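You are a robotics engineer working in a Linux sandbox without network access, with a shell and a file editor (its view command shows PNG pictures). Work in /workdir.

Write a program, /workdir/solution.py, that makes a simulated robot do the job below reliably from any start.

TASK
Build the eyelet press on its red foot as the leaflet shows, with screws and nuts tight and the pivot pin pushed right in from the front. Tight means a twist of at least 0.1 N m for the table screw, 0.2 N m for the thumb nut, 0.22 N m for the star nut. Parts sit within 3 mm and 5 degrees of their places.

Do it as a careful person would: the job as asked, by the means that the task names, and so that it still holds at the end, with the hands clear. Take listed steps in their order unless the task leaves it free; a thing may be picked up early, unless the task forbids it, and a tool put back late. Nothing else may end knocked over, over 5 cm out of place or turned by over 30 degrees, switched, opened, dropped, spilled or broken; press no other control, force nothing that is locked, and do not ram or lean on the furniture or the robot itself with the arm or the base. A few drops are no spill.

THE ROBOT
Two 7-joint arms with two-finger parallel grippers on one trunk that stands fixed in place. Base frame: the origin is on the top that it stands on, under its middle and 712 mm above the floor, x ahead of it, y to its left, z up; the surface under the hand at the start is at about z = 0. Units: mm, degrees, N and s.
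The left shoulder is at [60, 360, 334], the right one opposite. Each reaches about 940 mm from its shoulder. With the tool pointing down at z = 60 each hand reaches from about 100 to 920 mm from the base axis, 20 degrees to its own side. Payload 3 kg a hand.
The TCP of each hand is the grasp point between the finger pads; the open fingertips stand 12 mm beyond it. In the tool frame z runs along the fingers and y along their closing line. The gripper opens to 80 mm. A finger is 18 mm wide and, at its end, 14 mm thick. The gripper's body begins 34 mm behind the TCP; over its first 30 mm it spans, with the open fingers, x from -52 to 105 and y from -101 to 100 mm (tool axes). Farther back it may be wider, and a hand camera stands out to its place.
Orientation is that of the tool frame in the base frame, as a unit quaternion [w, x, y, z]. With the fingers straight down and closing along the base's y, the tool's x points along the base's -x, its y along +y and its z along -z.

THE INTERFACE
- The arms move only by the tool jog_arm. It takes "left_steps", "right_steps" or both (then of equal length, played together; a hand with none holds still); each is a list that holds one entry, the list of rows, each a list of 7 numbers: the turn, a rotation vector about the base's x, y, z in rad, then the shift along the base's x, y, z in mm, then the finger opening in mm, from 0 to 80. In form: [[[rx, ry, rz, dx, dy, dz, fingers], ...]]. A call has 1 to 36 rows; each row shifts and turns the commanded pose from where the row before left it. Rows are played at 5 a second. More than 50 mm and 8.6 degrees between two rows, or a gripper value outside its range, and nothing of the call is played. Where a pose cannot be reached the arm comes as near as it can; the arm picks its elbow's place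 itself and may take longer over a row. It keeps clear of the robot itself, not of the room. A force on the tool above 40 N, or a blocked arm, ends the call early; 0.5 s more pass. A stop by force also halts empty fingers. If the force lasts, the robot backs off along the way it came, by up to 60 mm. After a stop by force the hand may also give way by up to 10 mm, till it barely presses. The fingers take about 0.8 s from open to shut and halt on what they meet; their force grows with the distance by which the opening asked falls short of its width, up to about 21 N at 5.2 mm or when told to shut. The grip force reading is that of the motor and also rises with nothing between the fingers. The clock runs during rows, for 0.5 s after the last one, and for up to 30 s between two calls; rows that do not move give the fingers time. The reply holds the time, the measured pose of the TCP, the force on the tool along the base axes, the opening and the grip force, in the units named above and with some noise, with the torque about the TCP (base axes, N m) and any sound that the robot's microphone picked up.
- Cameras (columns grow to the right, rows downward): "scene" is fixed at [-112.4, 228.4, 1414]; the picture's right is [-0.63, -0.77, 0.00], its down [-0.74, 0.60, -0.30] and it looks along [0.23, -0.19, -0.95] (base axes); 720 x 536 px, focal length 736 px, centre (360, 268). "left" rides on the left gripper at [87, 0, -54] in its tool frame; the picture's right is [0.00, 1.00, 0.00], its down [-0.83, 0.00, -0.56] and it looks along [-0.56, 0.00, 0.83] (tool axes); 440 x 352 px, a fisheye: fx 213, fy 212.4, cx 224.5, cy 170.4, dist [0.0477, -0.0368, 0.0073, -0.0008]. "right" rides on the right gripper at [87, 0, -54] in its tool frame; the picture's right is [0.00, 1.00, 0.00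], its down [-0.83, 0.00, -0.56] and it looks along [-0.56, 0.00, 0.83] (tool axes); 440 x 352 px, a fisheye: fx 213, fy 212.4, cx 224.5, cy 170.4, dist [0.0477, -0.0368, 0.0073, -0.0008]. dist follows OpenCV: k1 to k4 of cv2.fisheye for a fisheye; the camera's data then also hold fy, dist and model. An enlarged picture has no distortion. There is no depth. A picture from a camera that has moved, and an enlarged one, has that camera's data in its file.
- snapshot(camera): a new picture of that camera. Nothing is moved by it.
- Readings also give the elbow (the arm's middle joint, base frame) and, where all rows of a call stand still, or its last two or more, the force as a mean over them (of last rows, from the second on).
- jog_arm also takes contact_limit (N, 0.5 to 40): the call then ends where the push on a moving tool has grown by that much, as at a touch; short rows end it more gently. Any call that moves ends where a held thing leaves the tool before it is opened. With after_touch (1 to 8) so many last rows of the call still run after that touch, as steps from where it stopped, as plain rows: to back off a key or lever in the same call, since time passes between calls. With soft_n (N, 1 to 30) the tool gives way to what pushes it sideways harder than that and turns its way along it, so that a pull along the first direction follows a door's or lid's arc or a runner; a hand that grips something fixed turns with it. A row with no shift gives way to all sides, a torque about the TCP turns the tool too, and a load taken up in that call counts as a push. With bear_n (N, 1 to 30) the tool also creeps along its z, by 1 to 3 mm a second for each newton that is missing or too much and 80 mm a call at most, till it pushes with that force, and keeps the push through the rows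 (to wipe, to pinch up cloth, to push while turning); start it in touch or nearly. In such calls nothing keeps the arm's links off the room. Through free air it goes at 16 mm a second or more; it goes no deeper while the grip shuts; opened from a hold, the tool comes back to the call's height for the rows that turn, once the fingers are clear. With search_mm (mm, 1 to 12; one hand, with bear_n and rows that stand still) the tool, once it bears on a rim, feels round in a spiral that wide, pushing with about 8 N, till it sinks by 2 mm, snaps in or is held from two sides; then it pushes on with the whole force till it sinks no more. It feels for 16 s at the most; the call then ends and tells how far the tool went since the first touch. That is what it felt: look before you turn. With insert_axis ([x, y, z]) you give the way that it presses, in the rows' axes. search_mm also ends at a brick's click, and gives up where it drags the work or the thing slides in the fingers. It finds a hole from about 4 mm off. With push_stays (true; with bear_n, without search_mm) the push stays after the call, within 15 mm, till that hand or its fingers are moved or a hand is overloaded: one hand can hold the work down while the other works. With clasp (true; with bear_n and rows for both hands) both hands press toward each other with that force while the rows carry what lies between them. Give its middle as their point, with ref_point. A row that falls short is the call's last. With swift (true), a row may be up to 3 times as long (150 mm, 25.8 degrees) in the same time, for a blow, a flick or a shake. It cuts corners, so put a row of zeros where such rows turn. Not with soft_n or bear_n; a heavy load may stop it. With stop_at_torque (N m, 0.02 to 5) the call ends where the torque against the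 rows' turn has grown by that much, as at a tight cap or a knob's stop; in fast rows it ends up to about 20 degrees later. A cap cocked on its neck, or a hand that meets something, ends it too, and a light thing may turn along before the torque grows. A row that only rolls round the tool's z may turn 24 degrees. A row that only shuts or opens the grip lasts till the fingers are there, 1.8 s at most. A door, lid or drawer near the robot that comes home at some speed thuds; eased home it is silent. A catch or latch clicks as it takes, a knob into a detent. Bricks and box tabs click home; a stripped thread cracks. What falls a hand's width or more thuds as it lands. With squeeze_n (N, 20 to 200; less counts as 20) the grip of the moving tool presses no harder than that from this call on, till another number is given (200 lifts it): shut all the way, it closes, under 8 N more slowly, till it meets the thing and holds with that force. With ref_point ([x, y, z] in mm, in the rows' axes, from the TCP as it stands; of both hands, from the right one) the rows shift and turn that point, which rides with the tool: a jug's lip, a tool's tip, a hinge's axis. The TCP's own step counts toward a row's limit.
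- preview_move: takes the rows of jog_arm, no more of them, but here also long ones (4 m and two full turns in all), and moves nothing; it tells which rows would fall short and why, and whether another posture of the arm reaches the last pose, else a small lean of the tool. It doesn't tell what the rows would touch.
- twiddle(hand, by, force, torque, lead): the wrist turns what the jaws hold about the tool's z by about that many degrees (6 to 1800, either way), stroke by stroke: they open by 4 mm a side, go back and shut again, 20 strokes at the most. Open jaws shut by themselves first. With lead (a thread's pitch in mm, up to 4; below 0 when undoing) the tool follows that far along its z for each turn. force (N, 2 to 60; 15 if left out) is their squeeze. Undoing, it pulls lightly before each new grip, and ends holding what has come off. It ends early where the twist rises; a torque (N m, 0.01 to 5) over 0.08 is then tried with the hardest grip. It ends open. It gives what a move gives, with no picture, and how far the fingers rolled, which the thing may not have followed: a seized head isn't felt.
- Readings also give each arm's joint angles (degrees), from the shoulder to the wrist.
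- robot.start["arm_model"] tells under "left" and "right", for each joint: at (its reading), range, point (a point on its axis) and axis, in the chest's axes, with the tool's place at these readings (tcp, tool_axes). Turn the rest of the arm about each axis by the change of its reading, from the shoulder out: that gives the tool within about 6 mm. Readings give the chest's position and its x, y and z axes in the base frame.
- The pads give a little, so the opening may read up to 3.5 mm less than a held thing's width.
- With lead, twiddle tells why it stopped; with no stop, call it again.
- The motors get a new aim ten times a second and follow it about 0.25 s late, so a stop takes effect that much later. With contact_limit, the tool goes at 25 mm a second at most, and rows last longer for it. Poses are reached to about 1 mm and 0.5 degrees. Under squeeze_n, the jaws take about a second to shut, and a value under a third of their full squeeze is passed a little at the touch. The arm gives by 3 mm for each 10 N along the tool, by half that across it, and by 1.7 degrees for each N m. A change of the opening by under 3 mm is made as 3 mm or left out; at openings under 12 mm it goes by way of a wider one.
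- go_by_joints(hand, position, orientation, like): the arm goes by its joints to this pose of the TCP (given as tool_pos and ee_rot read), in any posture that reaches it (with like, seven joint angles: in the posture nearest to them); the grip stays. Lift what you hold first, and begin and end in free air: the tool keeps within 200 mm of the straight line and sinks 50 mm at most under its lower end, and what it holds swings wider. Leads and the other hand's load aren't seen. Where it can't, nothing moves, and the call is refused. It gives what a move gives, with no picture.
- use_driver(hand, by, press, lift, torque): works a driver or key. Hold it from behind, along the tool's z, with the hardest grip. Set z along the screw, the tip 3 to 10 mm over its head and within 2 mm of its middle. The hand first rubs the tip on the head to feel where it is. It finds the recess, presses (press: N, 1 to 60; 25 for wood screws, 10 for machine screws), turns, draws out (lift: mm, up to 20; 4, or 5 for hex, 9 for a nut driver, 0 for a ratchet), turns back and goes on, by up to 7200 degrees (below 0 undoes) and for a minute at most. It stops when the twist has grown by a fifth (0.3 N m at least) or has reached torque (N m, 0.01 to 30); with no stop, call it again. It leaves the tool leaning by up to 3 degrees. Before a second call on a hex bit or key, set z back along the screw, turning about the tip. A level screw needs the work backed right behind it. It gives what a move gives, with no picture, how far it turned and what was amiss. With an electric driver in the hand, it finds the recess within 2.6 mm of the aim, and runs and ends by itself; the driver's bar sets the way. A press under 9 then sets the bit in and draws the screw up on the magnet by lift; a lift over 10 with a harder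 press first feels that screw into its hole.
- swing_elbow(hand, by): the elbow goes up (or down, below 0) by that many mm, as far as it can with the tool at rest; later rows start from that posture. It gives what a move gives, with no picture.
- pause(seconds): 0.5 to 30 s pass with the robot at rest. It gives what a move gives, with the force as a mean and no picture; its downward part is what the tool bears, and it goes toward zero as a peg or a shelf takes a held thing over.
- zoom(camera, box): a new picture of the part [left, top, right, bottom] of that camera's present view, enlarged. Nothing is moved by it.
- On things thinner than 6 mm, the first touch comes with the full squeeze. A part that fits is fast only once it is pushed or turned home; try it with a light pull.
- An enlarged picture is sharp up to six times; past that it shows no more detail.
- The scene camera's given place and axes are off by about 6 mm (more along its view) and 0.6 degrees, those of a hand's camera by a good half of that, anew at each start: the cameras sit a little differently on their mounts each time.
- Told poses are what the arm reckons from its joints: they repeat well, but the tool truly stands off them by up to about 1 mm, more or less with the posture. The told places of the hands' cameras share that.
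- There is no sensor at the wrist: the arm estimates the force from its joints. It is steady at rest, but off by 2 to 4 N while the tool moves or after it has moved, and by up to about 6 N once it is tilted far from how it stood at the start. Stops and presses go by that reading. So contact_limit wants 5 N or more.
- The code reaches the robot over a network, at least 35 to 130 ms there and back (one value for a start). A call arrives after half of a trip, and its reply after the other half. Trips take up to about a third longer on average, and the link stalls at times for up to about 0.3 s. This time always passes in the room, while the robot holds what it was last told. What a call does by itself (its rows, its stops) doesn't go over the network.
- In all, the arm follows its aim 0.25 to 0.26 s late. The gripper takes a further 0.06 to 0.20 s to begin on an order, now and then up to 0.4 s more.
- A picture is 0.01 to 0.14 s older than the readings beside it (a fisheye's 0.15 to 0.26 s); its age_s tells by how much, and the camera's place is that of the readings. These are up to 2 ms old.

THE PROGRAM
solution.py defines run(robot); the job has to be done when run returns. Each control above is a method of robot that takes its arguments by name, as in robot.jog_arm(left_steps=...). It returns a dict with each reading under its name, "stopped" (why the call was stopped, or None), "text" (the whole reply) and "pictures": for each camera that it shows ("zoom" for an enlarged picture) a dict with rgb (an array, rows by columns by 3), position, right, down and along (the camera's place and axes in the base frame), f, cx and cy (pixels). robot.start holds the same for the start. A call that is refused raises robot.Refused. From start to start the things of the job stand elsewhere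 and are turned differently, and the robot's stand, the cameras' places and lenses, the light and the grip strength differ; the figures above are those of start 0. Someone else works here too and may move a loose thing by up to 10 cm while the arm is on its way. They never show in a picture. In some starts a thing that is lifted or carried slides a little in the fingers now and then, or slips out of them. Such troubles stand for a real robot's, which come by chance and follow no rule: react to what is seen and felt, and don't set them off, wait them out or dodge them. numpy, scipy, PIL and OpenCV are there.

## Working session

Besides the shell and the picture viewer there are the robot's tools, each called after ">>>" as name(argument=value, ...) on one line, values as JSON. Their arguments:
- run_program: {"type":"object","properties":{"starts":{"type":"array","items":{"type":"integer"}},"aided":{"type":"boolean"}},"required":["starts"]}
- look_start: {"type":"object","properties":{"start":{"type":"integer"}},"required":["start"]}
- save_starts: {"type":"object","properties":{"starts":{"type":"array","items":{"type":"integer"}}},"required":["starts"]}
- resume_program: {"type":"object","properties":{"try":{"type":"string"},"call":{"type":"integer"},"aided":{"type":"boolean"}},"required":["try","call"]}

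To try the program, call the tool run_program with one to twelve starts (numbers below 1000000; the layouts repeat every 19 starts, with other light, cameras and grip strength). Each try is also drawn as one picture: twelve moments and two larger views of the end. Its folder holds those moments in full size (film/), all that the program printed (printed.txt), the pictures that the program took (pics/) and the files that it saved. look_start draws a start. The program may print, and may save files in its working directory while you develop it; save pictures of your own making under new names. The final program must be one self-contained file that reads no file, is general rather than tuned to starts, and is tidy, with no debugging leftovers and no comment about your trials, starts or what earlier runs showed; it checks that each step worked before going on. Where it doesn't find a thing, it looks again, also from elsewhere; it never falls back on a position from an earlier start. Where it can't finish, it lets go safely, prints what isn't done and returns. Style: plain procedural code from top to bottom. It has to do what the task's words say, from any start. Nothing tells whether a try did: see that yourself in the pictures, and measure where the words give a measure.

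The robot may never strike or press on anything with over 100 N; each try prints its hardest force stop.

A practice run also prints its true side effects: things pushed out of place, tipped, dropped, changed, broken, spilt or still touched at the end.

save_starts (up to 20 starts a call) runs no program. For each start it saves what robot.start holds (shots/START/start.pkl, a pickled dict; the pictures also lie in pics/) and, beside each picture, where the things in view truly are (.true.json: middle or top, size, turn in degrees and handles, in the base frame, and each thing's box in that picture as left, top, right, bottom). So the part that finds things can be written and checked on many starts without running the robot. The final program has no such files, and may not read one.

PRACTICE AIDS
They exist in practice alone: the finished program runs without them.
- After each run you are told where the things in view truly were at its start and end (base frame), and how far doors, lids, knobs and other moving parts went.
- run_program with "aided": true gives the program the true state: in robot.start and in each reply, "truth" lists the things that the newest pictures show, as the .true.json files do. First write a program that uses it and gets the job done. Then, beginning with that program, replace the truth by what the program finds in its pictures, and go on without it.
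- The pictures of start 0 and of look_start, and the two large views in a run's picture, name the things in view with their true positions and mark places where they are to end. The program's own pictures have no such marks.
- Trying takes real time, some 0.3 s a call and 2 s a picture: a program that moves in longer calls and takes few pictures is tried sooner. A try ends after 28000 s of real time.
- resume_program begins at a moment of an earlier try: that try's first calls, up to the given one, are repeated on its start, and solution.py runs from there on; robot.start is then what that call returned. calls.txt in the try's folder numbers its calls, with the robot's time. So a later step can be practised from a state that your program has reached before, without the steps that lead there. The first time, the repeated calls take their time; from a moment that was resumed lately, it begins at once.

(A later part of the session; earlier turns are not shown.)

```bash
cd /workdir && cat dev/job.py
```

```text
# For each thread: its pitch, the degrees that a stroke may have, the height of the fingertips, and that of the part when it is down.
THREADS = dict(screw=(1., (240, 120, 70), 29, 10), thumb=(1., (70, 45), 40.5, 30), star=(1.25, (120, 70), 118, 110))
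NUTS = ('thumb', 'star')
# A stroke on a nut ends at this twist (N m). Weaker fingers slip on it before; then the twists of their strokes have to add up.
NUT_TWIST, TWISTS_IN_ALL = .55, 1.2
# Parts that are let go this far above their seats.
RELEASE = dict(tube=16, thumb=6, star=7.8)
# How far before their seats parts may meet a second rim that has to be felt round.
RIMS = dict(tube=[81.7], arm=[21.7], ram=[53.5])
# Parts that sit loose in their seats till another one is in.
SECURED_BY = dict(table='screw2', spring='ram', lever='pin')
# How far the things that others sit on may seem off their noted poses: sideways, in height, in tilt and in yaw.
GIVE = dict(foot=(1, .1, .01, .3), arm=(1, 1, .8, .8))
# Moves from the seat that the hand needs room for.
MOVES = dict(tube=[frame((0, 0, 13))], thumb=[frame((0, 0, 4.5))], star=[frame((0, 0, 3))], pin=[frame((0, -41, 0)), LEVEL])


def aim(hand, name, turn, way):
    """Lines the held part up just before its seat; gives the tool's pose with the part seated."""
    base, _, entry = SEATS[name]
    for _ in range(3):
        views = pictures(hand, seat_of(name)[:3, 3] - way * entry, 50) + check_hold(hand)
        see_hold(hand, views, (.7, .3, .1, .3, .3, .3))
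        seen = settle(base, state['things'][base], views + regard(hand, base, state['things'][base]), GIVE[base])[0]
        target = seen @ SEATS[name][1] @ turn @ inv(state['held'][hand][1])
        ready = frame(-way * (entry + 4)) @ target
        done = alike(tool(hand), ready, 2.5, 1)
        line_up(hand, ready)
        if done:
            break
    return target


def wiggle(hand, way, radius):
    """Presses the held part along the way while it circles and turns to and fro a little."""
    angles = np.arange(12) * np.pi / 5
    path = radius * np.c_[np.outer(.013 * np.sin(2 * angles), way), spin(unit(np.cross(way, (1, 2, 3))), way, angles)]
    jog(hand, [STILL] * 3 + list(np.diff([STILL, *path, STILL], axis=0)), bear_n=10, insert_axis=way.tolist())


def push_home(hand, name, target, way):
    """Moves the part along the way till the tool is at the target; on a rim it feels for the opening. Tells if it got there."""
    def left():
        return (target - tool(hand))[:3, 3] @ way
    release, rims, radii = RELEASE.get(name, 0), [SEATS[name][2], *RIMS.get(name, [])], [2., 1.4, .7]
    while True:
        advance(hand, way, max(0, left() - release + (0 if name == 'tube' else 3)))
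        if left() < release + 2 or not radii or slipped_out(hand):
            return left() < release + 2 and not slipped_out(hand)
        log('   stuck, left %.1f' % left())
        met = [rim for rim in rims if -2.5 < left() - rim < 3.5]
        if met:
            rims.remove(met[0])
            jog(hand, [STILL] * 5, bear_n=10, search_mm=4, insert_axis=way.tolist())
        else:
            wiggle(hand, way, radii.pop())
        log('   pushed, left %.1f' % left())


def stroke(hand, start, degrees, opening, **options):
    """Grips, turns (slowly, if up to a torque), opens and goes back. Gives the degrees turned and the twist that was felt."""
    count = int(np.ceil(degrees / (3.5 if options else 20)))
    line_up(hand, start, .7, .01)
    jog(hand, [[*STILL, 0]])
    stopped = jog(hand, [[0, 0, -np.radians(degrees) / count, 0, 0, 0]] * count, **options)
    turned, twist = (yaw_of(start @ FLIP) - yaw_of(tool(hand) @ FLIP) + 60) % 360 - 60, read(hand, 'ft_torque')[2]
    jog(hand, [[*STILL, opening], STILL, STILL])
    twist = NUT_TWIST if 'torque' in (stopped or '') else twist - read(hand, 'ft_torque')[2]
    log('   stroke %.0f %.2f' % (turned, twist))
    count = int(np.ceil(max(turned, 1) / 20))
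    jog(hand, [[0, 0, np.radians(turned) / count, 0, 0, 0]] * count + [STILL])
    return turned, twist


def height_over(hand, name, seat, guess):
    """How far above its seat the camera sees a part, or the guess if it doesn't see it well."""
    pose = raised(seat, guess)
    pose, score, _ = settle(name, pose, regard(hand, name, pose), (.5, .5, 3, .01, .01, 30 * (name == 'star') + .01), about=pose)
    return (pose - seat)[2, 3] if score > .25 else guess


def come_to_turn(name, seat):
    """Takes a hand down round a screw or nut, to where its strokes begin; gives the plan and the seat as that hand sees it."""
    _, strokes, tips, down = THREADS[kind(name)]
    grip, width = frame((0, 0, tips + 12 - down)) @ FLIP, GRIPS[kind(name)][-1][3]
    places = [(0, seat @ frame(yaw=yaw)) for yaw in range(0, 360, 5)]

    def plan_for(things, limit=45.):
        best = None
        for (more, degrees), hand in product(zip((0, 10, 20), strokes), HANDS):
            moves = [frame(yaw=-turn) for turn in np.linspace(0, degrees, 2 + degrees // 20)]
            plan = reach(hand, name, places, grip, width - 3, scenes_for(hand, without(things, name)), moves, limit=limit - more)
            if plan:
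                best, limit = dict(plan, degrees=degrees), plan['cost'] + more
        return best
    plan = plan_for(state['things'])
    for _ in range(2):
        plan = plan or make_room(name, [], 55, plan_for) and plan_for(state['things'])
    plan = plan or plan_for(state['things'], np.inf)
    if not plan:
        raise Trouble(f'no way to turn the {name}')
    log(short(plan), plan['degrees'])
    hand = plan['hand']
    set_fingers(hand, plan['width'] + PLAY)
    go_to_top(plan)
    go_in(plan, plan['bend'])
    shift = seen_shift(hand, 'foot', seat[:3, 3])
    start = shift @ plan['place'] @ grip
    line_up(hand, raised(start, 18), .4)
    if advance(hand, -UP, 18 if name in NUTS else 22, 6, 1):
        start = raised(start, (tool(hand) - start)[2, 3] + 1.5)
    if abs(start[2, 3] - tips - 12) > 3.5:
        raise Trouble(f'the fingers met something at the {name}')
    return dict(plan, start=start), shift @ seat


def run_down(name):
    """Turns a part down its thread with the fingers, stroke by stroke: a screw till it is down, a nut till it is tight."""
    pitch, _, _, down = THREADS[kind(name)]
    home = raised(seat_of(name), down - SEATS[name][1][2, 3])
    plan, seat = come_to_turn(name, home)
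    hand, opening, count, twists, done = plan['hand'], plan['width'] + PLAY, 0, 0, False
    due = seen = (state['things'][name] - home)[2, 3]
    while not done and due > -4:
        count += 1
        start = raised(plan['start'], 0 if name in NUTS else max(0, min(due, seen) - 2))
        if name in NUTS and min(due, seen + .5) < .7:
            # The strokes differ in length, so that they don't all end between two ribs.
            turned, twist = stroke(hand, start, min(plan['degrees'], 65) - 5 * (count % 6), opening, stop_at_torque=NUT_TWIST)
            twists += twist
        else:
            turned, _ = stroke(hand, start, np.clip(max(due, seen - .7) * 360 / pitch, 45, plan['degrees']), opening)
        due, seen = np.array([due, seen]) - pitch * max(turned, 15) / 360
        if count % 4 == 0 or due < .1:
            seen = height_over(hand, name, seat, max(seen, 0))
        log('   height %.1f %.1f' % (due, seen))
        done = due < .1 and seen < 1.2 and (twists > TWISTS_IN_ALL or name not in NUTS)
        state['things'][name] = raised(home, 0 if done else max(due, seen, 0))
    withdraw(plan, name)
    if not done:
        raise Trouble(f'the {name} did not go down its thread')


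def rests_at(name):
    """The pose of a part that has just been put in."""
    return raised(seat_of(name), RELEASE[name] if name in NUTS else 0)


def seen_at(name, place, views):
    pose, score, sight = settle(name, place, views, (1.5, 2, 2, 2))
    return sight > .1 and score > (.32 if name == 'spring' else .25) and alike(pose, place, 6, 6)


def check_seat(name, views):
    """Notes the part as built in if these views, or closer ones, show it in its place."""
    place = state['things'][name]
    if not (views and seen_at(name, place, views)):
        views = close_views(name, place)
        if not seen_at(name, place, views):
            forget(name)
            raise Trouble(f'the {name} is not in its seat')
    state['placed'].append(name)


def mount(name):
    """Fetches a part and puts it in its seat."""
    for _, place in equals(name, rests_at(name)):
        if name in state['things'] and alike(state['things'][name], place, 2.5, 9):
            state['things'][name] = place
            return check_seat(name, [])
    entry, moves = SEATS[name][2], MOVES.get(name, [LEVEL])
    way = seat_of(name)[:3, 1] if name == 'pin' else -UP
    rise, goals = 25 if name == 'pin' else max(25, entry + 6) - moves[0][2, 3], equals(name, seat_of(name))
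    suits = upright if name in NUTS else firm
    if holder(name) and not suits(inv(state['held'][holder(name)][1])):
        raise NoWay(f'the {name} cannot be put in as it is held')
    hand = holder(name) or fetch(name, goals, moves, rise, suits)
    mark('held ' + name)
    plan = bring(hand, goals, moves, rise)
    careful(hand, frame(-way * (entry + 5)) @ plan['place'] @ inv(state['held'][hand][1]), 2)
    turn = inv(seat_of(name)) @ plan['place']
    target = aim(hand, name, turn, way)
    if not push_home(hand, name, target, way):
        glide(hand, frame(-way * (entry + 5 + (tool(hand) - target)[:3, 3] @ way)) @ tool(hand), 5, contact_limit=25)
        raise Trouble(f'the {name} did not go home')
    if name == 'pin':
        advance(hand, way, 5, 16)
    log('left', (target - tool(hand))[:3, 3] @ way)
    let_go(hand)
    state['things'][name] = rests_at(name) @ turn
    check_seat(name, withdraw(plan, name))


def clear_ground(name):
    """Moves the parts away that would be hard to take once this one is built in."""
    later = list(SEATS)[list(SEATS).index(name) + 1:]
    for other in later:
        future = {**state['things'], name: seat_of(name)}
        if other in future and not in_holder(other):
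            near = cKDTree(points_of({name: future[name]})[:, :2]).query(future[other][:2, 3])[0] < 150
            if near and not plan_aside(other, future, 30):
                set_aside(other, 55)


STEPS = [(take_stock, 'parts'), (mount, 'table'), (mount, 'screw1'), (mount, 'screw2'), (run_down, 'screw2'), (run_down, 'screw1'),
         (drive, 'screw1'), (drive, 'screw2'), (put_back, 'driver'), (mount, 'anvil'), (mount, 'guide'),
         (mount, 'thumb'), (run_down, 'thumb'), (mount, 'tube'), (clear_ground, 'arm'), (mount, 'arm'), (mount, 'spring'), (mount, 'collar'),
         (mount, 'ram'), (mount, 'star'), (run_down, 'star'), (mount, 'lever'), (mount, 'pin')]


def back_off(hand):
    """Takes the hand back into free air the way it came, and notes if a thing has slipped out of it."""
    plan = state['plans'].pop(hand, None)
    if slipped_out(hand):
        name, hold = state['held'].pop(hand)
        state['trail'][name].insert(0, frame(ball_of(name, tool(hand) @ hold)[:3] * [1, 1, 0]) @ grounded(name, LEVEL))
        state['tried'] = None
    if plan:
        if tool(hand)[2, 3] < plan['bend'][2, 3]:
            glide(hand, raised(tool(hand), (plan['bend'] - tool(hand))[2, 3]), 5, contact_limit=20)
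        for pose in [*plan['corners'], plan['top']]:
            if pose[2, 3] > tool(hand)[2, 3] - 10:
                glide(hand, frame((pose - tool(hand))[:3, 3]) @ tool(hand), 5, 2, contact_limit=20)
    if hand not in state['held']:
        set_fingers(hand, max(state['opening'][hand], 30.))


def empty_hands():
    for hand, (name, _) in list(state['held'].items()):
        if name == 'driver':
            put_back(name)
        else:
            put_aside(hand)


def recover(trouble, tries):
    """After a step that went wrong: hands clear, a thing that is still held put down if need be, and a new look round."""
    for hand in HANDS:
        back_off(hand)
    if isinstance(trouble, Blocked) and state['tried']:
        state['failed'].append(state['tried'])
    state['tried'] = None
    for part, securing in SECURED_BY.items():
        if part in state['placed'] and securing not in state['placed']:
            state['placed'].remove(part)
            state['done'].remove(STEPS.index((mount, part)))
    if tries % 2 == 0 or isinstance(trouble, NoWay):
        empty_hands()
    if state['done'] and not state['held']:
        refresh()


def steps_left():
    return [index for index in range(len(STEPS)) if index not in state['done']]


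def work():
    """Takes the steps in their order; one that goes wrong is tried again, but not for ever."""
    tries, trouble, index = [0] * len(STEPS), None, 0
    while steps_left() and max(tries) < 9:
        try:
            if trouble:
                recover(trouble, tries[index])
            trouble, index = None, steps_left()[0]
            action, name = STEPS[index]
            action(name)
            state['done'].add(index)
            mark(action.__name__ + ' ' + name)
        except (Trouble, state['robot'].Refused) as caught:
            trouble = caught
            tries[index] += 1
            print(f'{STEPS[index][1]}: {trouble}')
            log('TROUBLE', STEPS[index][0].__name__, STEPS[index][1], trouble)
            mark('trouble')


def run(robot):
    begin(robot)
    work()
    for action, *hand in [(back_off, 'left'), (back_off, 'right'), (empty_hands,), (park, 'left'), (park, 'right')]:
        try:
            action(*hand)
        except (Trouble, robot.Refused) as trouble:
            print(f'while clearing up: {trouble}')
    for index in steps_left():
        print('not done:', STEPS[index][0].__name__.replace('_', ' '), STEPS[index][1])
```

```bash
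cd /workdir && cat dev/grasp.py dev/body.py dev/io.py
```

```text
ANY_WAY, FOUR_WAYS, TWO_WAYS, CROSSWAYS = range(0, 360, 15), (0, 90, 180, 270), (0, 180), (90, 270)
# The turns about z that leave a thing the same.
SAME = dict(table=TWO_WAYS, tube=FOUR_WAYS, star=range(0, 360, 60),
            **dict.fromkeys(('screw', 'anvil', 'thumb', 'spring', 'collar', 'ram'), ANY_WAY))
# Where a thing is gripped: x, height of the fingertips, yaws, width, drawback.
GRIPS = dict(table=[(0, 1.5, (0,), 54, 0), (18, 1.5, TWO_WAYS, 54, 9)], screw=[(0, 15, (0,), 11, 0), (0, 17, (0,), 11, 6)],
             anvil=[(0, 21.5, (0,), 20, 0)], thumb=[(0, 6.5, (0,), 25.8, 0)], tube=[(0, 46, (0,), 32, 0)],
             guide=[(0, 1.5, TWO_WAYS, 48, 0), (-8, 1.5, TWO_WAYS, 48, 1), (0, 1.5, CROSSWAYS, 36, 2), (8, 1.5, TWO_WAYS, 48, 4)],
             arm=[(50, 58, (180,), 25.4, 0), (50, 58, (0,), 25.4, 3), (100, 6, TWO_WAYS, 34, 14), (10, 6, TWO_WAYS, 34, 16)],
             spring=[(0, 10, (0,), 22.6, 0), (0, 15, (0,), 22.6, 3)], collar=[(0, 1.2, (0,), 32, 0)], ram=[(0, 80, (0,), 22, 0)],
             star=[(0, 6, (0,), 36, 0), (0, 6, (30,), 38, 3)], pin=[(-13, -10, (0,), 19, 0), (-13, -7.5, (0,), 19, 2)],
             lever=[(-60, -6, (0,), 11.8, 2), (-60, -6, (180,), 11.8, 0), (-36, -6, TWO_WAYS, 11.8, 4),
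                    (-100, -6, TWO_WAYS, 17.6, 12), (-2, 1, TWO_WAYS, 11.8, 12)],
             driver=[(-42, -11, TWO_WAYS, 33, 0), (-17, -11, TWO_WAYS, 27, 3), (-65, -11, TWO_WAYS, 34, 6)])
# Where a thing that has fallen over is pinched: point, closing direction, width.
PINCHES = dict(screw=[((0, 0, 2), LEFT, 5.9)], anvil=[((0, 0, 7), LEFT, 9.8)], spring=[((0, 0, 1), LEFT, 22.6)],
               tube=[((0, 0, 15), LEFT, 32)], ram=[((0, 0, 45), LEFT, 11.8), ((0, 0, 10), LEFT, 11.8)],
               thumb=[((0, 0, 4), LEFT, 25.8)], star=[((0, 0, 4), LEFT, 36), ((0, 0, 4), AHEAD, 38)],
               guide=[*[(point, LEFT, 48) for point in ((0, 0, 3), (16, 0, 4), (-16, 0, 4))],
                      *[((0, y, 4), AHEAD, 36) for y in (21, -21)]],
               lever=[((x, 0, 0), UP, width) for x, width in ((-90, 17.6), (-30, 14), (0, 24))],
               arm=[((x, 0, 10.8), UP, 21.6) for x in (82, 100)], pin=[((0, 22, 0), AHEAD, 8)])
BEFORE_CAMERA = (45, 0, -20)
# The hand's tilts and their drawbacks.
TILTS = {0: 0, 15: 4, -15: 5, 30: 8, -30: 10, 45: 14, -45: 18, 8: 20, -8: 20, 50: 20, 55: 24}
# At its flattest tilts the hand stays back by so much that the fingers only just reach the middle of a thing.
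SETBACKS = {50: 5, 55: 7}


def usable(name, grips):
    """Those of the grips in which the open hand is clear of the thing; the best first."""
    return sorted((row for row in grips if box_gap(row[1], row[2] + PLAY, model_of(name)['skin']) > 1.5), key=first)


def grips_of(name):
    """Rows of drawback, the tool's pose in the thing's frame, and width; the best first."""
    rows = []
    for x, tips, yaws, width, drawback in GRIPS[kind(name)]:
        for tilt, cost in TILTS.items():
            height = tips + 12 * np.cos(np.radians(tilt)) + 10 * abs(np.sin(np.radians(tilt)))
            poses = [frame((x, 0, height), yaw) @ frame((SETBACKS.get(tilt, 0), 0, 0), 0, tilt) @ FLIP
                     for yaw in (TWO_WAYS if name == 'pin' else yaws)]
            rows += [(drawback + cost, frame(yaw=90 * (name == 'pin')) @ pose, width) for pose in poses]
    return usable(name, rows)


def upright(grip):
    return grip[2, 2] < -.995


def firm(grip):
    return grip[2, 2] < -np.cos(np.radians(min(SETBACKS) - 2))


def fallen(pose):
    return pose[2, 2] < .9


def pinches_of(name, pose, spots):
    """Like grips_of, for a thing that lies in this pose and is pinched at one of these spots."""
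    rows, floor = [], max(0, lowest(name, pose))
    for (point, closing, width), side, (tilt, cost) in product(spots, (1, -1), TILTS.items()):
        grip, across = pose @ frame(point), side * pose[:3, :3] @ closing
        if abs(across[2]) < .4:
            down = unit(across * across[2] - UP)
            grip[:3, :3] = np.c_[np.cross(across, down), across, down]
            grip = grip @ frame(tilt=tilt) @ frame((np.clip(tilt / 3, -5, 5), 0, -4))
            grip = raised(grip, max(0, floor + 1.2 - hand_heights(grip, width + PLAY)[0]))
            if carry(inv(grip) @ pose, point)[2] < 11.7:
                rows.append((cost, inv(pose) @ grip, width))
    return usable(name, rows)


def clutches_of(name, pose):
    """Pinches from any side. A thing may turn in them, so they only serve to get it into the open."""
    skin, middle, spots = points_of({name: pose}), ball_of(name, pose)[:3], list(PINCHES.get(kind(name), ()))
    for across in np.c_[disc(2, sides=18)[:9], np.zeros(9)]:
        extent = (skin - middle) @ across
        if np.ptp(extent) + PLAY < 80:
            spots.append((carry(inv(pose), middle + across * (extent.max() + extent.min()) / 2), across @ pose[:3, :3], np.ptp(extent)))
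    return [(drawback + 12 + width / 6, grip, width) for drawback, grip, width in pinches_of(name, pose, spots)]


def equals(name, pose):
    """Rows of a cost and a pose in which the thing is as good as in this one."""
    return [(0, pose @ frame(yaw=yaw)) for yaw in SAME.get(kind(name), (0,))]


def takeable(name, pose, width):
    """Like equals, with the poses into which the closing fingers would rock the lever."""
    rolls = (6, -6, 12, -12) if name == 'lever' and width < 15 else ()
    return equals(name, pose) + [(0, pose @ frame(roll=roll)) for roll in rolls]


def scenes_for(hand, things):
    """For each posture in which the other arm may wait: a cost, that posture, and the surroundings; the best first."""
    around, waits = surroundings(things, np.zeros((0, 4))), rests(OTHER[hand])
    there = np.abs(waits - read(OTHER[hand], 'joint angles')).max(1) < 10
    costs = np.where(there, 0, 8 if hand in state['held'] else 2 * (there.any() | (np.arange(len(waits)) > 0)))
    arms = [robot_balls(OTHER[hand], wait, hand_balls(80), ARM_MARGIN) for wait in waits]
    return [(costs[index], waits[index], dict(around, others=np.r_[around['others'], arms[index]])) for index in np.argsort(costs)]


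def tightness(poses, opening, solids, spare):
    """The cost of how near the hand comes to things, and to the columns, in these poses."""
    gap = spare + min(hand_gap(pose, opening, solids) for pose in poses)
    if gap < 2:
        return np.inf
    berth = min([9] + [berth_gap(pose, opening) for pose in poses if ball_gaps(np.r_[pose[:3, 3], 0][None], BERTHS) < 170])
    return np.inf if berth < 0 else (max(0, 11 - gap) / 3) ** 2 + ((9 - berth) / 2) ** 2


def ways_out(bend):
    """Rows of a cost, a sidestep and a direction in which the hand may leave from just above a grip; the best first."""
    slants = [-bend[:3, 2], *[unit(np.r_[side, height]) for height in (1.5, .4) for side in disc(2, sides=8)]]
    return [(0, LEVEL, UP), *[(3, LEVEL, slant) for slant in slants], *[(10, frame((*side, 0)), UP) for side in disc(100, sides=8)]]


def way_out(bend, sidestep, direction, opening, load, solids, around):
    """The cost of a way out, and the pose at its end, from which the arm can travel."""
    poses = np.array([frame(direction * way) @ sidestep @ bend for way in range(0, 300, 20)])
    balls = carry_balls(poses, np.r_[hand_balls(opening), load])
    free = np.minimum(room_gaps(balls, dict(around, floor=100.)), ball_gaps(balls, around['others']) - 20)
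    last = np.minimum(free, 24).argmax()
    if free[last] < 16 or last > 0 and room_gaps(balls[int(sidestep is LEVEL):last + 1, -len(load):], around).min() < -3:
        return np.inf, None
    return tightness([(bend + poses[0]) / 2, *poses[:last + 1]], opening, solids, 0) + last / 10, poses[last]


def reach(hand, name, places, grip, width, scenes, moves=(LEVEL,), rise=25., limit=np.inf, spare=0.):
    """The cheapest way to have the gripped thing at one of the places, moved from it by each of the moves."""
    around, best, options, opening = scenes[0][2], dict(cost=limit), [], width + PLAY
    solids = np.r_[np.c_[around['points'], np.zeros(len(around['points']))], STAND]
    solids = solids[np.linalg.norm((solids[:, :3] - places[0][1][:3, 3])[:, :2], axis=1) < 420]
    load = load_balls(name, inv(grip))
    for cost, place in places:
        poses = [place @ move @ grip for move in moves]
        if poses[0][2, 2] < -.55 and abs(poses[0][2, 1]) < .42 and len(inverse(hand, poses[0])):
            blind = np.linalg.norm(solids[:, :3] - carry(poses[0], BEFORE_CAMERA), axis=1).min(initial=99) < 18
            cost += 57 * abs(poses[0][2, 1]) + 3 * blind
            way = [*poses, *[raised(poses[0], height) for height in np.arange(rise, 5, -15)]]
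            cost += tightness([raised(pose, spare / 2) for pose in way], opening, solids, spare)
            cost += 10 * sum(alike(poses[0], pose, 15, angle) for side, pose in state['failed'] if side == hand for angle in (25, 181))
            options.append((cost, place, poses))
    for cost, place, poses in sorted(options, key=first):
        for more, wait, around in scenes:
            if cost + more + .5 > best['cost']:
                break
            least, bend = posture_for(hand, poses, around)[0], raised(poses[0], rise)
            for detour, sidestep, direction in ways_out(bend):
                if cost + more + least + detour > best['cost']:
                    break
                squeeze, top = way_out(bend, sidestep, direction, opening, load, solids, around)
                total, corner = cost + more + detour + squeeze, sidestep @ bend
                if total + least < best['cost']:
                    effort, joints = posture_for(hand, [*np.linspace(top, corner, 3), *poses], around)
                    if total + effort < best['cost']:
                        best = dict(cost=total + effort, hand=hand, place=place, grip=grip, width=width, bend=bend, top=top,
                                    corners=[] if sidestep is LEVEL else [corner], joints=joints, wait=wait)
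    return best if 'hand' in best else None


def lift_for(name, things):
    """How far a thing has to go straight up before it is free of what it stands in."""
    if name in SEATS and SEATS[name][0] in state['placed'] + ['foot']:
        offset = (things[name] - seat_of(name))[:3, 3]
        if np.linalg.norm(offset[:2]) < 10:
            return max(25, SEATS[name][2] + 6 - offset[2])
    return dict(ram=40, tube=18).get(name, 25)


def second_grip(name, own, grips, setting):
    """The plan for the first of the grips that has a setting and that the other hand can take while this one holds on."""
    for drawback, grip, width in grips:
        options = [spin @ grip for _, spin in equals(name, LEVEL)]
        gaps = [(hands_gap(own, (option, width)), option) for option in options if option[:3, 2] @ own[0][:3, 2] < .55]
        gaps = [(min(gap, 6) + 2 * option[:3, 0] @ own[0][:3, 2], option) for gap, option in gaps if gap > 2.5]
        plan = gaps and setting(grip, width, drawback + 8)
        if plan:
            return dict(plan, then=(max(gaps, key=first)[1], width))
    return None


def plan_move(name, things, goals, moves=(LEVEL,), rise=25., suits=None, limit=90., anyhow=False):
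    """The cheapest way to take the thing so that it can be set down at one of the goals, or None.

    A thing that has fallen over may be passed to the other hand on the way.
    """
    scenes, best = {hand: scenes_for(hand, without(things, name)) for hand in HANDS}, None
    usual = clutches_of(name, things[name]) if anyhow else [row for row in grips_of(name) if not suits or suits(row[1])]
    pinches = pinches_of(name, things[name], PINCHES.get(kind(name), ())) if fallen(things[name]) and not anyhow else []
    for (drawback, grip, width), hand in product(pinches + usual, HANDS):
        places = [(0, things[name])] if anyhow else takeable(name, things[name], width)
        taking = drawback + 2 < limit and reach(hand, name, places, grip, width, scenes[hand],
                                                rise=lift_for(name, things), limit=limit - drawback)

        def setting(grip, width, extra, hand=OTHER[hand]):
            spent = drawback + taking['cost'] + extra
            plan = spent + 1 < limit and (not suits or suits(grip)) and (
                reach(hand, name, goals, grip, width, scenes[hand], moves, rise, limit - spent) if goals else dict(cost=0, place=None))
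            return plan and dict(taking, total=spent + plan['cost'], goal=plan['place'], anyhow=anyhow)
        plan = taking and (setting(grip, width, 0, hand) or pinches and second_grip(name, (grip, width), usual, setting))
        if plan:
            best, limit = plan, plan['total']
    return best


def roominess(outlines, things):
    """For outlines on the top, from 70 down: how much room there is round each, and how well both hands reach it."""
    def away(points):
        return cKDTree(np.asarray(points)[:, :2]).query(outlines)[0].min(1)
    points = thinned(points_of(things), 8)
    ranges = np.array([away([SHOULDER[hand]]) for hand in HANDS])
    wants = [(away(points[points[:, 2] > 70]) - 110) * .5, (away(points_of({'foot': things['foot']})) - 80) * .5,
             (away([[0, 0]]) - 160) * .4, (ranges.min(0) - 280) * .4, (600 - ranges.max(0)) * .1]
    return np.minimum(away(points), 70) + np.minimum(wants, 0).sum(0)


def free_places(name, things, as_it_lay=False):
    """Rows of a cost and a pose on the top with room round it, for the thing upright or as it lay."""
    others, last, rows = without(things, name), things[name] if name in things else state['trail'][name][0], []
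    spots = np.array([[x, y] for x in range(140, 520, 20) for y in range(-420, 421, 20)], float)
    resting = grounded(name, last) if as_it_lay else UPRIGHT[kind(name)][0][0]
    for yaw in range(0, 360, 45):
        outline = thinned(carry(frame(yaw=yaw) @ resting, model_of(name)['skin']) * [1, 1, 0], 15)
        room = roominess(spots[:, None] + outline[:, :2], others)
        for _ in range(4):
            best = spots[room.argmax()]
            rows.append(((70 - room.max()) / 6, frame((*best, 0), yaw) @ resting))
            room[np.linalg.norm(spots - best, axis=1) < 90] = -np.inf
    return rows
def hand_boxes(opening):
    """The left half of a hand as boxes (low and high corners) in the tool frame: three of a finger, then the rest."""
    y = opening / 2
    return np.array([[[-10, y, -8], [10, y + 14, 12]], [[-10.5, y, -18], [10.5, y + 21, -8]],
                     [[-10.5, y, -34], [10.5, y + 27, -18]], [[-21, -102, -100], [21, 102, -33.3]],
                     [[-52, -17, -80], [-20, 17, -44]], [[20, -7, -100], [64, 7, -76]], [[64, -7, -95], [78, 7, -69]],
                     [[75, -15, -85], [94, 15, -47]], [[94, -15, -85], [101, 15, -52]], [[101, -15, -85], [107, 15, -57]],
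                     [[-44, -44, -160], [44, 44, -100]]])


def hand_points(opening):
    grid = np.mgrid[0:1:5j, 0:1:13j, 0:1:5j].reshape(3, -1).T
    points = np.concatenate([low + grid * (high - low) for low, high in hand_boxes(opening)])
    return np.r_[points, points * [1, -1, 1]]


def hand_balls(opening):
    y = opening / 2
    return np.array([*[[0, side * (y + 8), 2, 15] for side in (1, -1)], *[[0, side * (y + 13), -20, 20] for side in (1, -1)],
                     *[[0, place, height, 29] for place in (-82, -50, -17, 17, 50, 82) for height in (-53, -82)],
                     [-36, 0, -62, 28], [50, 0, -86, 20], [91, 0, -66, 28], [0, 0, -125, 52]])


def carry_balls(poses, balls):
    placed = np.tile(np.asarray(balls, float), (len(poses), 1, 1))
    placed[..., :3] = placed[..., :3] @ poses[:, :3, :3].transpose(0, 2, 1) + poses[:, None, :3, 3]
    return placed


def arm_balls(hand, joints):
    """Tool poses, and balls (x, y, z, radius) that cover the links from the shoulder to the wrist."""
    poses, s = forward(hand, joints)
    shoulder, z = SHOULDER[hand] + 0 * s['top'], poses[:, :3, 2]
    balls = [(shoulder + way * s['axis2'], 82) for way in (-68, 0, 68)]
    balls += [(shoulder + way * s['upper'], 64) for way in (70, 140, 210, 270)]
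    balls += [(s['elbow'] + way * s['axis4'], 64) for way in (-52, 0, 52)]
    balls += [(s['root'] + way * s['fore'] + aside * MIRROR[hand][0] * s['axis6'], radius) for way, aside, radius in
              ((60, 0, 64), (125, 5, 62), (190, 35, 56), (255, 66, 46), (320, 76, 46), (384, 76, 56), (384, 0, 58))]
    balls += [(s['knuckle'] + way * z, 54) for way in (-35, 10, 55)]
    return poses, np.stack([np.c_[centre, np.full(len(z), radius)] for centre, radius in balls], 1)


COLUMNS = np.array([[60 + x, side * 360, z, radius] for side in (1, -1) for x, z, radius in
                    ((0, 30, 80), (-70, 45, 94), (0, 110, 68), (0, 180, 66), (0, 250, 68))])
STAND = np.array([*[[19 - .222 * z, 0, z, 28] for z in range(130, 800, 30)], *[[-130, y, 860, 90] for y in (-50, 50)],
                  [0, 0, 8, 46], [0, 0, 55, 36], *[[x, 0, 100, 36] for x in (-100, -65, -30, 5)], *COLUMNS])
# The robot keeps itself out of a zone round each arm's column: balls that cover it, and its radius at some heights.
BERTHS = np.array([[60, side * 360, z, radius] for side in (1, -1) for z, radius in ((55, 106), (125, 106), (190, 88), (250, 90))])
BERTH_HEIGHTS, BERTH_RADII = (26, 32, 152, 158, 280), (90, 102, 102, 70, 92)


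def berth_gap(pose, opening):
    x, y, z = carry(pose, hand_points(opening)).T
    return (np.hypot(x - 60, np.abs(y) - 360) - np.interp(z, BERTH_HEIGHTS, BERTH_RADII)).min()


def robot_balls(hand, joints, carried, margin=0):
    poses, links = arm_balls(hand, joints)
    return np.r_[links[0] + [0, 0, 0, margin], carry_balls(poses, carried)[0]]
FLIP = np.diag([-1., 1, -1, 1])
STILL = [0.] * 6


def ask(control, **arguments):
    reply = getattr(state['robot'], control)(**arguments)
    state['reading'].update(reply)
    return reply


def read(hand, what):
    return np.array(state['reading'][f'{hand}_{what}'], float)


def tool(hand):
    pose = np.eye(4)
    pose[:3, :3] = Rotation.from_quat(np.roll(read(hand, 'ee_rot'), -1)).as_matrix()
    pose[:3, 3] = read(hand, 'tool_pos')
    return pose


def jog(hand, rows, **options):
    """Plays rows; those without an opening keep the last one. Gives the reason of a stop, if any."""
    full = []
    for row in rows:
        state['opening'][hand] = row[6] if len(row) > 6 else state['opening'][hand]
        full.append([float(value) for value in (*row[:6], state['opening'][hand])])
    for index in range(0, len(full), 36):
        stopped = ask('jog_arm', **{hand + '_steps': [full[index:index + 36]]}, **options)['stopped']
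        if stopped:
            return stopped
    return None


def glide(hand, target, step=25., rest=0, **options):
    """Moves the tool along a straight line."""
    change = difference(tool(hand), target)
    count = int(np.ceil(max(np.linalg.norm(change[3:]) / step, np.linalg.norm(change[:3]) / .12, 1)))
    return jog(hand, [change / count] * count + [STILL] * rest, **options)


def line_up(hand, target, within=.25, angle=.004):
    """Corrects the tool's pose in free air till it is at the target."""
    for _ in range(6):
        miss = difference(tool(hand), target)
        if np.linalg.norm(miss[3:] * [1, 1, .5]) < within and np.linalg.norm(miss[:3]) < angle:
            return
        if glide(hand, target, 4, rest=2, contact_limit=8):
            raise Trouble('the hand met something while lining up')


def set_fingers(hand, opening):
    if opening != state['opening'][hand]:
        jog(hand, [[*STILL, opening]] * 3)
```

```bash
cd /workdir && cat dev/parts.py dev/plan.py; cat dev/e17.py
```

```text
SIDEWAYS, OTHER_SIDE, LENGTHWAYS = frame(roll=90), frame(roll=-90), frame(tilt=90)
SHEET, CAGE = frame(tilt=-63.2), frame((0, 0, 265), tilt=-90)
CHEEK = [[34.3, 22], [66.3, 22], [66.3, 71], [59.3, 78], [41.3, 78], [34.3, 71]]
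STAR = disc(2, sides=48) * (17.25 + 1.93 * np.cos(np.arange(48) * np.pi / 4))[:, None]
MODELS = dict(
    foot=build(prism(oblong(194, 84, 50, 0, 12), 1, 19), prism(oblong(190, 80, 50), 19, 20, ''), hole(disc(10.3), 20),
               *[hole(disc(5.8, x), 20) for x in (-28, 28)],
               *[prism(disc(10.4, x, side * y), 20, 24.3, 't', weight=.3) for x, y in ((-33, 35), (137, 31)) for side in (1, -1)],
               prism(disc(6.1, 63), 20, 40.4, 's'), prism(oblong(20, 20, 117), 20, 98.5, 'bs', weight=2),
               prism(oblong(16.5, 16.5, 117), 98.5, 101.7, 't'), prism(disc(8, 117), 101.7, 121.2, 's'), gap=4),
    tray=build(prism(oblong(199, 148), 0, 8, 'tb'), prism(oblong(90.7, 32, -50, 52, 4), 8, 17.5, 't'),
               prism(oblong(32, 32, 22.2, 52, 4), 8, 19.8, 't'), hole(disc(10.4, 22.2, 52), 19.8),
               prism(oblong(32, 32, 72.1, 52, 4), 8, 37.5, 't'), prism(oblong(11.7, 23.8, -24), 8, 13, 't'),
               *[prism(oblong(7.3, 6, x, y), 8, 20.5, 't') for x in (61.5, 78) for y in (-36.5, -50.3)], gap=5),
    leaflet=build(prism(oblong(54, 123, 46, -134, 7), -1, 0, 't', SHEET, 2), prism(oblong(297, 420, 148.5), -2, 0, 't', SHEET),
                  *[hole(oblong(88, 80, 141 + 88 * row, 80 * column), 0, SHEET, .5) for row in (0, 1) for column in range(-2, 3)],
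                  *[hole(oblong(88, width, 53, y), 0, SHEET, .5) for width, y in ((80, 160), (160, 40), (160, -120))], gap=10),
    fan=build(prism(disc(40, 10, -75), 40, 42, '', CAGE),
              *lathed(CAGE, (-5, 200, ''), (28, 268, '')), prism(disc(268), 28, 38, 't', CAGE, 3),
              *lathed(CAGE, (38, 268, ''), (73, 185, 't'), (81, 90, 't')),
              prism(disc(100), -110, -5, '', CAGE), prism(disc(205, -10), 0, 22, 't'),
              prism(disc(60, 40), 22, 220, ''), prism(disc(70, -62), 22, 55, ''), gap=12),
    driver=build(*lathed(LENGTHWAYS, (-25, 24.8, ''), (-8, 25.5, 'bs'), (-3, 23, 's'), (0, 16, 'st')),
                 *lathed(LENGTHWAYS, (-103, 18, ''), (-100, 26, 'bs'), (-95, 31, 's'), (-88, 32.5, 'st'), (-58, 32.5, 's'),
                         (-40, 29.5, 's'), (-25, 24.8, 's')),
                 prism(disc(6), 0, 86, 'st', LENGTHWAYS), *lathed(LENGTHWAYS, (86, 5.6, ''), (97, 5.4, 's'), (101, 1.5, 's'))),
    table=build(prism(oblong(80, 54, corner=4.2), 0, 8), hole(disc(10.9), 8), *[hole(disc(6.65, x), 8) for x in (-28, 28)]),
    screw=build(prism(disc(11), 18, 21.3), prism(disc(5.9), 1, 18, 's'), prism(disc(9), 21.3, 22, ''), prism(disc(4), 0, 1, ''), gap=2),
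    anvil=build(prism(disc(20), 20.5, 30), prism(disc(9.8), 0, 20.5, 's'), prism(disc(5), 30, 34, 't', weight=.3)),
    guide=build(prism(oblong(36, 48, corner=2), 0, 10), prism(oblong(5, 48, -15.5), 10, 18, 'ts'), hole(disc(6.6, 4), 10)),
    thumb=build(prism(disc(25.8), 6.8, 16), prism(disc(15), 0, 6.8, 'bs'), hole(disc(6.3), 16)),
    tube=build(prism(oblong(32, 32, corner=3.4), 0, 60), hole(oblong(20.9, 20.9), 60)),
    arm=build(prism(oblong(156, 34, 59, 0, 7.8), 0, 21.6), hole(oblong(20.6, 20.6, 117), 21.6), hole(disc(13), 22),
              prism(disc(30.9, sides=12), 21.6, 24.6, 't'), prism(CHEEK, 6.7, 12.7, at=SIDEWAYS),
              prism(CHEEK, -12.7, -6.7, at=SIDEWAYS), prism(oblong(3, 13.4, 35.8), 22, 56.9, 't'),
              hole(disc(8.8, 50.3, 65), 12.7, SIDEWAYS), hole(disc(8.8, 50.3, -65), 12.7, OTHER_SIDE)),
    spring=build(prism(disc(22.2), .5, 24.5), hole(disc(15), 24.5), prism(disc(19), 0, .5, '')),
    collar=build(prism(disc(32), 0, 8), hole(disc(9), 8)),
    ram=build(prism(disc(22), 79.5, 88), prism(disc(11.8), 0, 79.5, 's')),
    star=build(prism(STAR, 5, 16), prism(disc(18), 0, 5, 'bs'), hole(disc(8.5), 16)),
    lever=build(prism(disc(17.6), -130, -76, 'bs', LENGTHWAYS), prism(oblong(64, 11.8, -44), -7, 7, 'tb'),
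                prism([[-8, -12], [8, -12], [12, -8], [12, 8], [8, 12], [-8, 12], [-12, 8], [-12, -8]], -5.9, 5.9, at=SIDEWAYS),
                hole(disc(9), 5.9, SIDEWAYS), hole(disc(9), 5.9, OTHER_SIDE)),
    pin=build(prism(disc(19), 0, 12, at=SIDEWAYS), prism(disc(8), -36, 0, 's', SIDEWAYS)),
)
NEUTRAL = (-.05, .03)
COLOURS = dict(leaflet=((-1.3, -.4), (.15, .7), (.02, .3)), fan=((-.7, .2), (-.7, -.15), (-.2, .05)),
               foot=((-1.3, -.7), (.4, .7), (.15, .35)), arm=((-1.35, -.7), (.35, .65), (.12, .3)),
               tray=((-.9, -.2), (.55, 1.1), (-.25, -.05)), driver=((-.9, -.2), (-.8, -.3), (-.05, .2)),
               table=((-.95, -.4), (0, .18), NEUTRAL), collar=((-.95, -.4), (0, .18), NEUTRAL),
               screw=((-1, -.2), (0, .25), NEUTRAL), ram=((-.9, -.2), (0, .2), NEUTRAL),
               guide=((-.6, .3), (0, .22), NEUTRAL), spring=((-1.3, -.6), (-.55, -.25), (-.03, .08)),
               anvil=((-1.15, -.4), (.6, 1.15), (-.27, -.1)), thumb=((-1.15, -.4), (.6, 1.15), (-.27, -.1)),
               pin=((-.8, -.2), (.9, 1.3), (-.45, -.28)), tube=((-1.6, -.8), (-.08, .1), NEUTRAL),
               star=((-1.6, -.85), (-.08, .1), NEUTRAL), lever=((-1.7, -.95), (-.08, .1), NEUTRAL))
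LEVEL, ALL_ROUND = np.eye(4), range(0, 360, 4)
# The poses of things that are the right way up, and the yaws in which they are looked for.
UPRIGHT = dict(foot=[(LEVEL, ALL_ROUND)], tray=[(LEVEL, ALL_ROUND)], leaflet=[(LEVEL, range(-20, 21, 2))],
               fan=[(LEVEL, range(-30, 51, 5))], driver=[(frame((0, 0, 12.3), tilt=3.5), range(0, 360, 3))],
               table=[(LEVEL, range(0, 180, 6))], guide=[(LEVEL, range(0, 360, 9))], tube=[(LEVEL, range(0, 90, 10))],
               arm=[(LEVEL, ALL_ROUND)], star=[(LEVEL, range(0, 60, 12))], anvil=[(LEVEL, [0]), (frame((0, 0, 8)), [0])],
               lever=[(frame((0, 0, height), tilt=-1.3), ALL_ROUND) for height in (12.3, 20.3)],
               pin=[(frame((0, 0, 9.4), roll=-8.7), range(0, 360, 10))],
               **{name: [(LEVEL, [0])] for name in ('thumb', 'spring', 'collar', 'screw', 'ram')})
# The tilts and rolls in which parts may come to rest when they fall.
FALLEN = dict(screw=[(81.5, 0), (180, 0)], anvil=[(76, 0), (90, 0), (152, 0)], thumb=[(51.5, 0), (90, 0), (180, 0)],
              guide=[(90, 0), (-90, 0), (14.5, 180), (0, 90), (0, -90)], tube=[(90, 0)], arm=[(0, 92), (0, -92)], spring=[(90, 0)],
              ram=[(86.3, 0), (180, 0)], star=[(0, 90), (180, 0)], lever=[(2, 90)], pin=[(0, 90)])
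# These lie on their sides, at a height and a slope that have to be seen.
LYING = ('lever', 'driver')
# The axes of round things.
AXES = dict(driver=0, pin=1, **dict.fromkeys(('screw', 'anvil', 'thumb', 'spring', 'collar', 'ram'), 2))
# The score from which a thing counts as found, where it isn't the usual one.
SURE = dict(leaflet=.28, fan=.28, tray=.28, driver=.27)
# The leaflet's order: what each part sits on, its seat there, and how far before the seat it first meets something.
SEATS = dict(table=('foot', frame((0, 0, 20)), 0), screw1=('foot', frame((-28, 0, 16)), 12), screw2=('foot', frame((28, 0, 16)), 12),
             anvil=('foot', frame((0, 0, 7.5)), 20.5), guide=('foot', frame((59, 0, 20)), 20.5),
             thumb=('foot', frame((63, 0, 30)), 10.5), tube=('foot', frame((117, 0, 20)), 101.5),
             arm=('foot', frame((0, 0, 80)), 41.5), spring=('arm', frame((0, 0, 22)), 3),
             collar=('foot', frame((117, 0, 102)), 19.5), ram=('arm', frame((0, 0, -31.5)), 79.5),
             star=('foot', frame((117, 0, 110)), 11.5), lever=('arm', frame((50.3, 0, 65)), 25),
             pin=('arm', frame((50.3, -12.7, 65)), 36))
BACK_WALL, SIDE_WALL_FROM_FAN, LEAST_SIDE_ROOM = 695., 440., 590.
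ARM_MARGIN = 25.
# How much wider than a thing the fingers open.
PLAY = 12.


def kind(name):
    return name.rstrip('12')


def model_of(name):
    return MODELS[kind(name)]


def seat_of(name):
    base, seat, _ = SEATS[name]
    return state['things'][base] @ seat


def ball_of(name, pose):
    return ball_round(carry(pose, model_of(name)['skin']))


def without(things, *names):
    return {name: pose for name, pose in things.items() if name not in names}


def points_of(things):
    return np.concatenate([np.zeros((0, 3))] + [carry(pose, model_of(name)['skin']) for name, pose in things.items()])


def lowest(name, pose):
    return points_of({name: pose})[:, 2].min()


def grounded(name, pose):
    """The pose, shifted so that the thing rests on the top with its middle over the origin."""
    return frame(-np.r_[ball_of(name, pose)[:2], lowest(name, pose)]) @ pose


def level_at(point, things):
    """The height of the top at this place, or of the plate that lies there."""
    points = points_of({name: things[name] for name in ('tray', 'foot', 'table') if name in things})
    return points[(np.linalg.norm((points - point)[:, :2], axis=1) < 4) & (points[:, 2] < 29), 2].max(initial=0).round(1)


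def thinned(points, gap):
    return points[np.unique(np.round(points / gap) @ [1, 1e3, 1e6], return_index=True)[1]]


def surroundings(things, others, floor=0.):
    """What an arm keeps clear of: things, walls, a level below it, the stand and the given balls of the other arm."""
    side = state['things']['fan'][1, 3] + SIDE_WALL_FROM_FAN if 'fan' in state['things'] else LEAST_SIDE_ROOM
    points = points_of(things)
    return dict(points=points, tree=cKDTree(np.r_[thinned(points, 6), [[0, 0, -1e3]]], leafsize=32), side=side,
                floor=floor, others=np.r_[STAND, BERTHS, others])


def other_arm(hand):
    return robot_balls(OTHER[hand], read(OTHER[hand], 'joint angles'), carried_balls(OTHER[hand]), ARM_MARGIN)


def ball_gaps(these, those):
    """Least gap between each row's balls and the others."""
    squares = (dot(these[..., :3], these[..., :3])[..., None] + dot(those[..., :3], those[..., :3])[..., None, :]
               - 2 * these[..., :3] @ np.swapaxes(those[..., :3], -1, -2))
    return (np.sqrt(np.maximum(squares, 0)) - these[..., 3:] - those[..., None, :, 3]).min((-1, -2))


def room_gaps(balls, around):
    x, y, z, radius = np.moveaxis(balls, -1, 0)
    nearest = around['tree'].query(balls[..., :3], distance_upper_bound=105)[0]
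    return (np.min([nearest, BACK_WALL - x, around['side'] - y, z - around['floor']], axis=0) - radius).min(-1)


def clearance(hand, joints, around, carried=None):
    """The free space round the arm in each posture; the hand and its load count if their balls are given."""
    poses, links = arm_balls(hand, joints)
    grip = carry_balls(poses, hand_balls(60) if carried is None else carried)
    outer = np.concatenate([links[:, 7:], grip], 1)
    counted = links[:, 7:] if carried is None else outer
    return np.min([room_gaps(counted, around), ball_gaps(counted, around['others']),
                   ball_gaps(outer[:, 9:], links[:, :6]), np.full(len(poses), 40)], axis=0)


def load_balls(name, hold):
    points = thinned(carry(hold, model_of(name)['skin']), 12)
    return np.c_[points, np.full(len(points), 8)]


def carried_balls(hand):
    balls = hand_balls(float(read(hand, 'width')))
    return np.r_[balls, load_balls(*state['held'][hand])] if hand in state['held'] else balls


def box_gap(pose, opening, points, radii=0.):
    """The free space between the hand and points or balls, up to 15."""
    local, radii, gap = (points - pose[:3, 3]) @ pose[:3, :3], radii + np.zeros(len(points)), 15.
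    near = (np.abs(local - [25, 0, -70]) - radii[:, None] < [100, 120, 105]).all(1)
    local, radii = local[near], radii[near]
    local[:, 1] = np.abs(local[:, 1])
    for low, high in hand_boxes(opening) if len(local) else ():
        outside = np.maximum(np.maximum(low - local, local - high), 0)
        gap = min(gap, (np.sqrt(dot(outside, outside)) - radii).min())
    return gap


def hand_heights(pose, opening):
    """The height of each of the hand's boxes over the top."""
    return pose[2, 3] + (hand_boxes(opening) * [pose[2, 0], -abs(pose[2, 1]), pose[2, 2]]).min(1).sum(1)


def hand_gap(pose, opening, balls):
    """The free space between the hand and the balls or the top; what lies under the fingertips doesn't count."""
    heights = hand_heights(pose, opening)
    if heights.min() < .5:
        return 0.
    balls = balls[balls[:, 2] + balls[:, 3] > min(heights[0] - .5, heights[1:].min() - 6)]
    return min(heights[3:].min(), box_gap(pose, opening, balls[:, :3], balls[:, 3]))


def hands_gap(*grips):
    """The free space between two hands, each given by its pose and its width, while either comes or goes open."""
    gap = 15.
    for ((pose, width), (other, wide)), back in product((grips, grips[::-1]), (0, 20, 50)):
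        gap = gap and min(gap, box_gap(pose @ frame((0, 0, -back)), width + PLAY, carry(other, hand_points(wide))))
    return gap


def awkwardness(hand, joints):
    level = np.abs(forward(hand, joints)[1]['axis4'][:, 2])
    return 12 * level ** 2 + (joints[:, 2] / 60) ** 2 + (np.maximum(0, 22 - joint_room(joints)) / 6) ** 2


def posture_for(hand, poses, around, carried=None, near=None):
    """The cost and the joint angles (at the first pose) of the best posture that follows the poses freely."""
    chain = inverse(hand, poses[0])
    if not len(chain):
        return np.inf, None
    cost = awkwardness(hand, chain) + (0 if near is None else np.abs(chain - near).max(1) / 60)
    keep = np.argsort(cost)[:24:2]
    starts = chain = chain[keep]
    cost, gap = cost[keep], clearance(hand, starts, around, carried)
    worst = np.zeros(len(starts))
    for pose in poses[1:]:
        options = inverse(hand, pose)
        if not len(options):
            return np.inf, None
        jumps = np.linalg.norm(chain[:, None] - options, axis=2)
        chain = options[jumps.argmin(1)]
        worst = np.maximum(worst, awkwardness(hand, chain) + np.maximum(0, jumps.min(1) - 50) / 5)
        gap = np.minimum(gap, clearance(hand, chain, around))
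    cost = np.where(gap > 2, cost + worst + ((40 - gap) / 12) ** 2 + 4 * np.maximum(0, 12 - gap), np.inf)
    return cost.min(), starts[cost.argmin()]


def route(hand, goal, around, detour):
    """Postures from the present one to the goal with free straight ways between them."""
    start, carried, chance = read(hand, 'joint angles'), carried_balls(hand), state['chance']
    ends = clearance(hand, np.array([start, goal]), around, carried)
    nodes = np.array([start, goal])
    for spread in (0, 10, 20, 35, 50)[2 * detour:]:
        extra = start + chance.uniform(-.1, 1.1, (8 * spread, 1)).clip(0, 1) * (goal - start)
        extra = extra + spread * (chance.normal(size=extra.shape) * [1, .6, .6, .8, .6, .8, 1] - [0, .5, 0, .3, 0, 0, 0])
        extra = extra[joint_room(extra) > 6]
        if len(extra):
            nodes = np.r_[nodes[:2], extra[clearance(hand, extra, around, carried) > 32]]
        lengths = np.linalg.norm((nodes[:, None] - nodes) * [1, 1, 1, 1, .5, .5, .3], axis=2) + 15
        lengths[:2, :2] *= not detour
        free = set()
        for _ in range(120):
            before = dijkstra(lengths, indices=1, return_predecessors=True)[1]
            if before[0] < 0:
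                break
            order = [0]
            while order[-1] != 1:
                order.append(before[order[-1]])
            for a, b in zip(order, order[1:]):
                if (a, b) not in free:
                    way = between(nodes[a], nodes[b], 4)
                    need = np.min([np.full(len(way), 22), *[gap - 3 + .3 * np.linalg.norm(way - end, axis=1)
                                                           for gap, end in zip(ends, (start, goal))]], axis=0)
                    if (clearance(hand, way, around, carried) < need).any():
                        lengths[a, b] = lengths[b, a] = 0
                        break
                    free.add((a, b))
            else:
                return nodes[order[1:]]
    raise Blocked(f'no free way for the {hand} arm')


def go_by_joints(hand, posture):
    pose = forward(hand, posture)[0][0]
    stopped = ask('go_by_joints', hand=hand, position=pose[:3, 3].tolist(), like=posture.tolist(),
                  orientation=np.roll(Rotation.from_matrix(pose[:3, :3]).as_quat(), 1).tolist())['stopped']
    if stopped or not alike(tool(hand), pose, 15, 6):
        raise Blocked(f'the {hand} arm was stopped on its way')


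def travel(hand, goal, floor=100.):
    """Takes the arm through free air to a posture. Where the robot refuses a stretch, it tries other ways, also from higher up."""
    state['plans'].pop(hand, None)
    floor = min(floor, (carry_balls(tool(hand)[None], carried_balls(hand))[0] @ [0, 0, 1, -1]).min() - 12)
    around = surroundings(state['things'], other_arm(hand), floor)
    for refusals in range(10):
        try:
            for stop in route(hand, goal, around, refusals > 0):
                start = read(hand, 'joint angles')
                count = int(np.ceil(((np.abs(stop - start) - 1) / [45, 45, 50, 50, 70, 70, 150]).max()))
                for posture in np.linspace(start, stop, count + 1)[1:]:
                    go_by_joints(hand, posture)
            return
        except state['robot'].Refused:
            if refusals % 3 == 2:
                glide(hand, raised(tool(hand), 30), 5, contact_limit=10)
    raise Blocked(f'the robot finds no way for the {hand} arm')


def rests(hand):
    """Postures in which an arm waits, high and folded."""
    around = surroundings(state['things'], np.zeros((0, 4)))
    options = np.array([[-turn, -30, 0, 115, 0, 95, 0] for turn in (45, 80, 0, -30)], float)
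    return options[clearance(hand, options, around, hand_balls(80)) > 30]
def run(robot):
    resume(robot, BLOB)
    try:
        th = state['things']
        near = sorted((np.hypot(T[0, 3] - 60, abs(T[1, 3]) - 360), n) for n, T in th.items() if n in SEATS)
        for r, name in near:
            if r > 136: continue
            try:
                moves = MOVES.get(name, [LEVEL])
                hand = fetch(name, equals(name, seat_of(name)), moves, max(25, SEATS[name][2] + 6) - moves[0][2, 3], upright if name in NUTS else firm)
                put_aside(hand); print(name, r, 'ok')
            except Trouble as e:
                print(name, r, e)
                for hand in HANDS: back_off(hand)
    except Exception: log(traceback.format_exc()); print(traceback.format_exc())
    finish()
```

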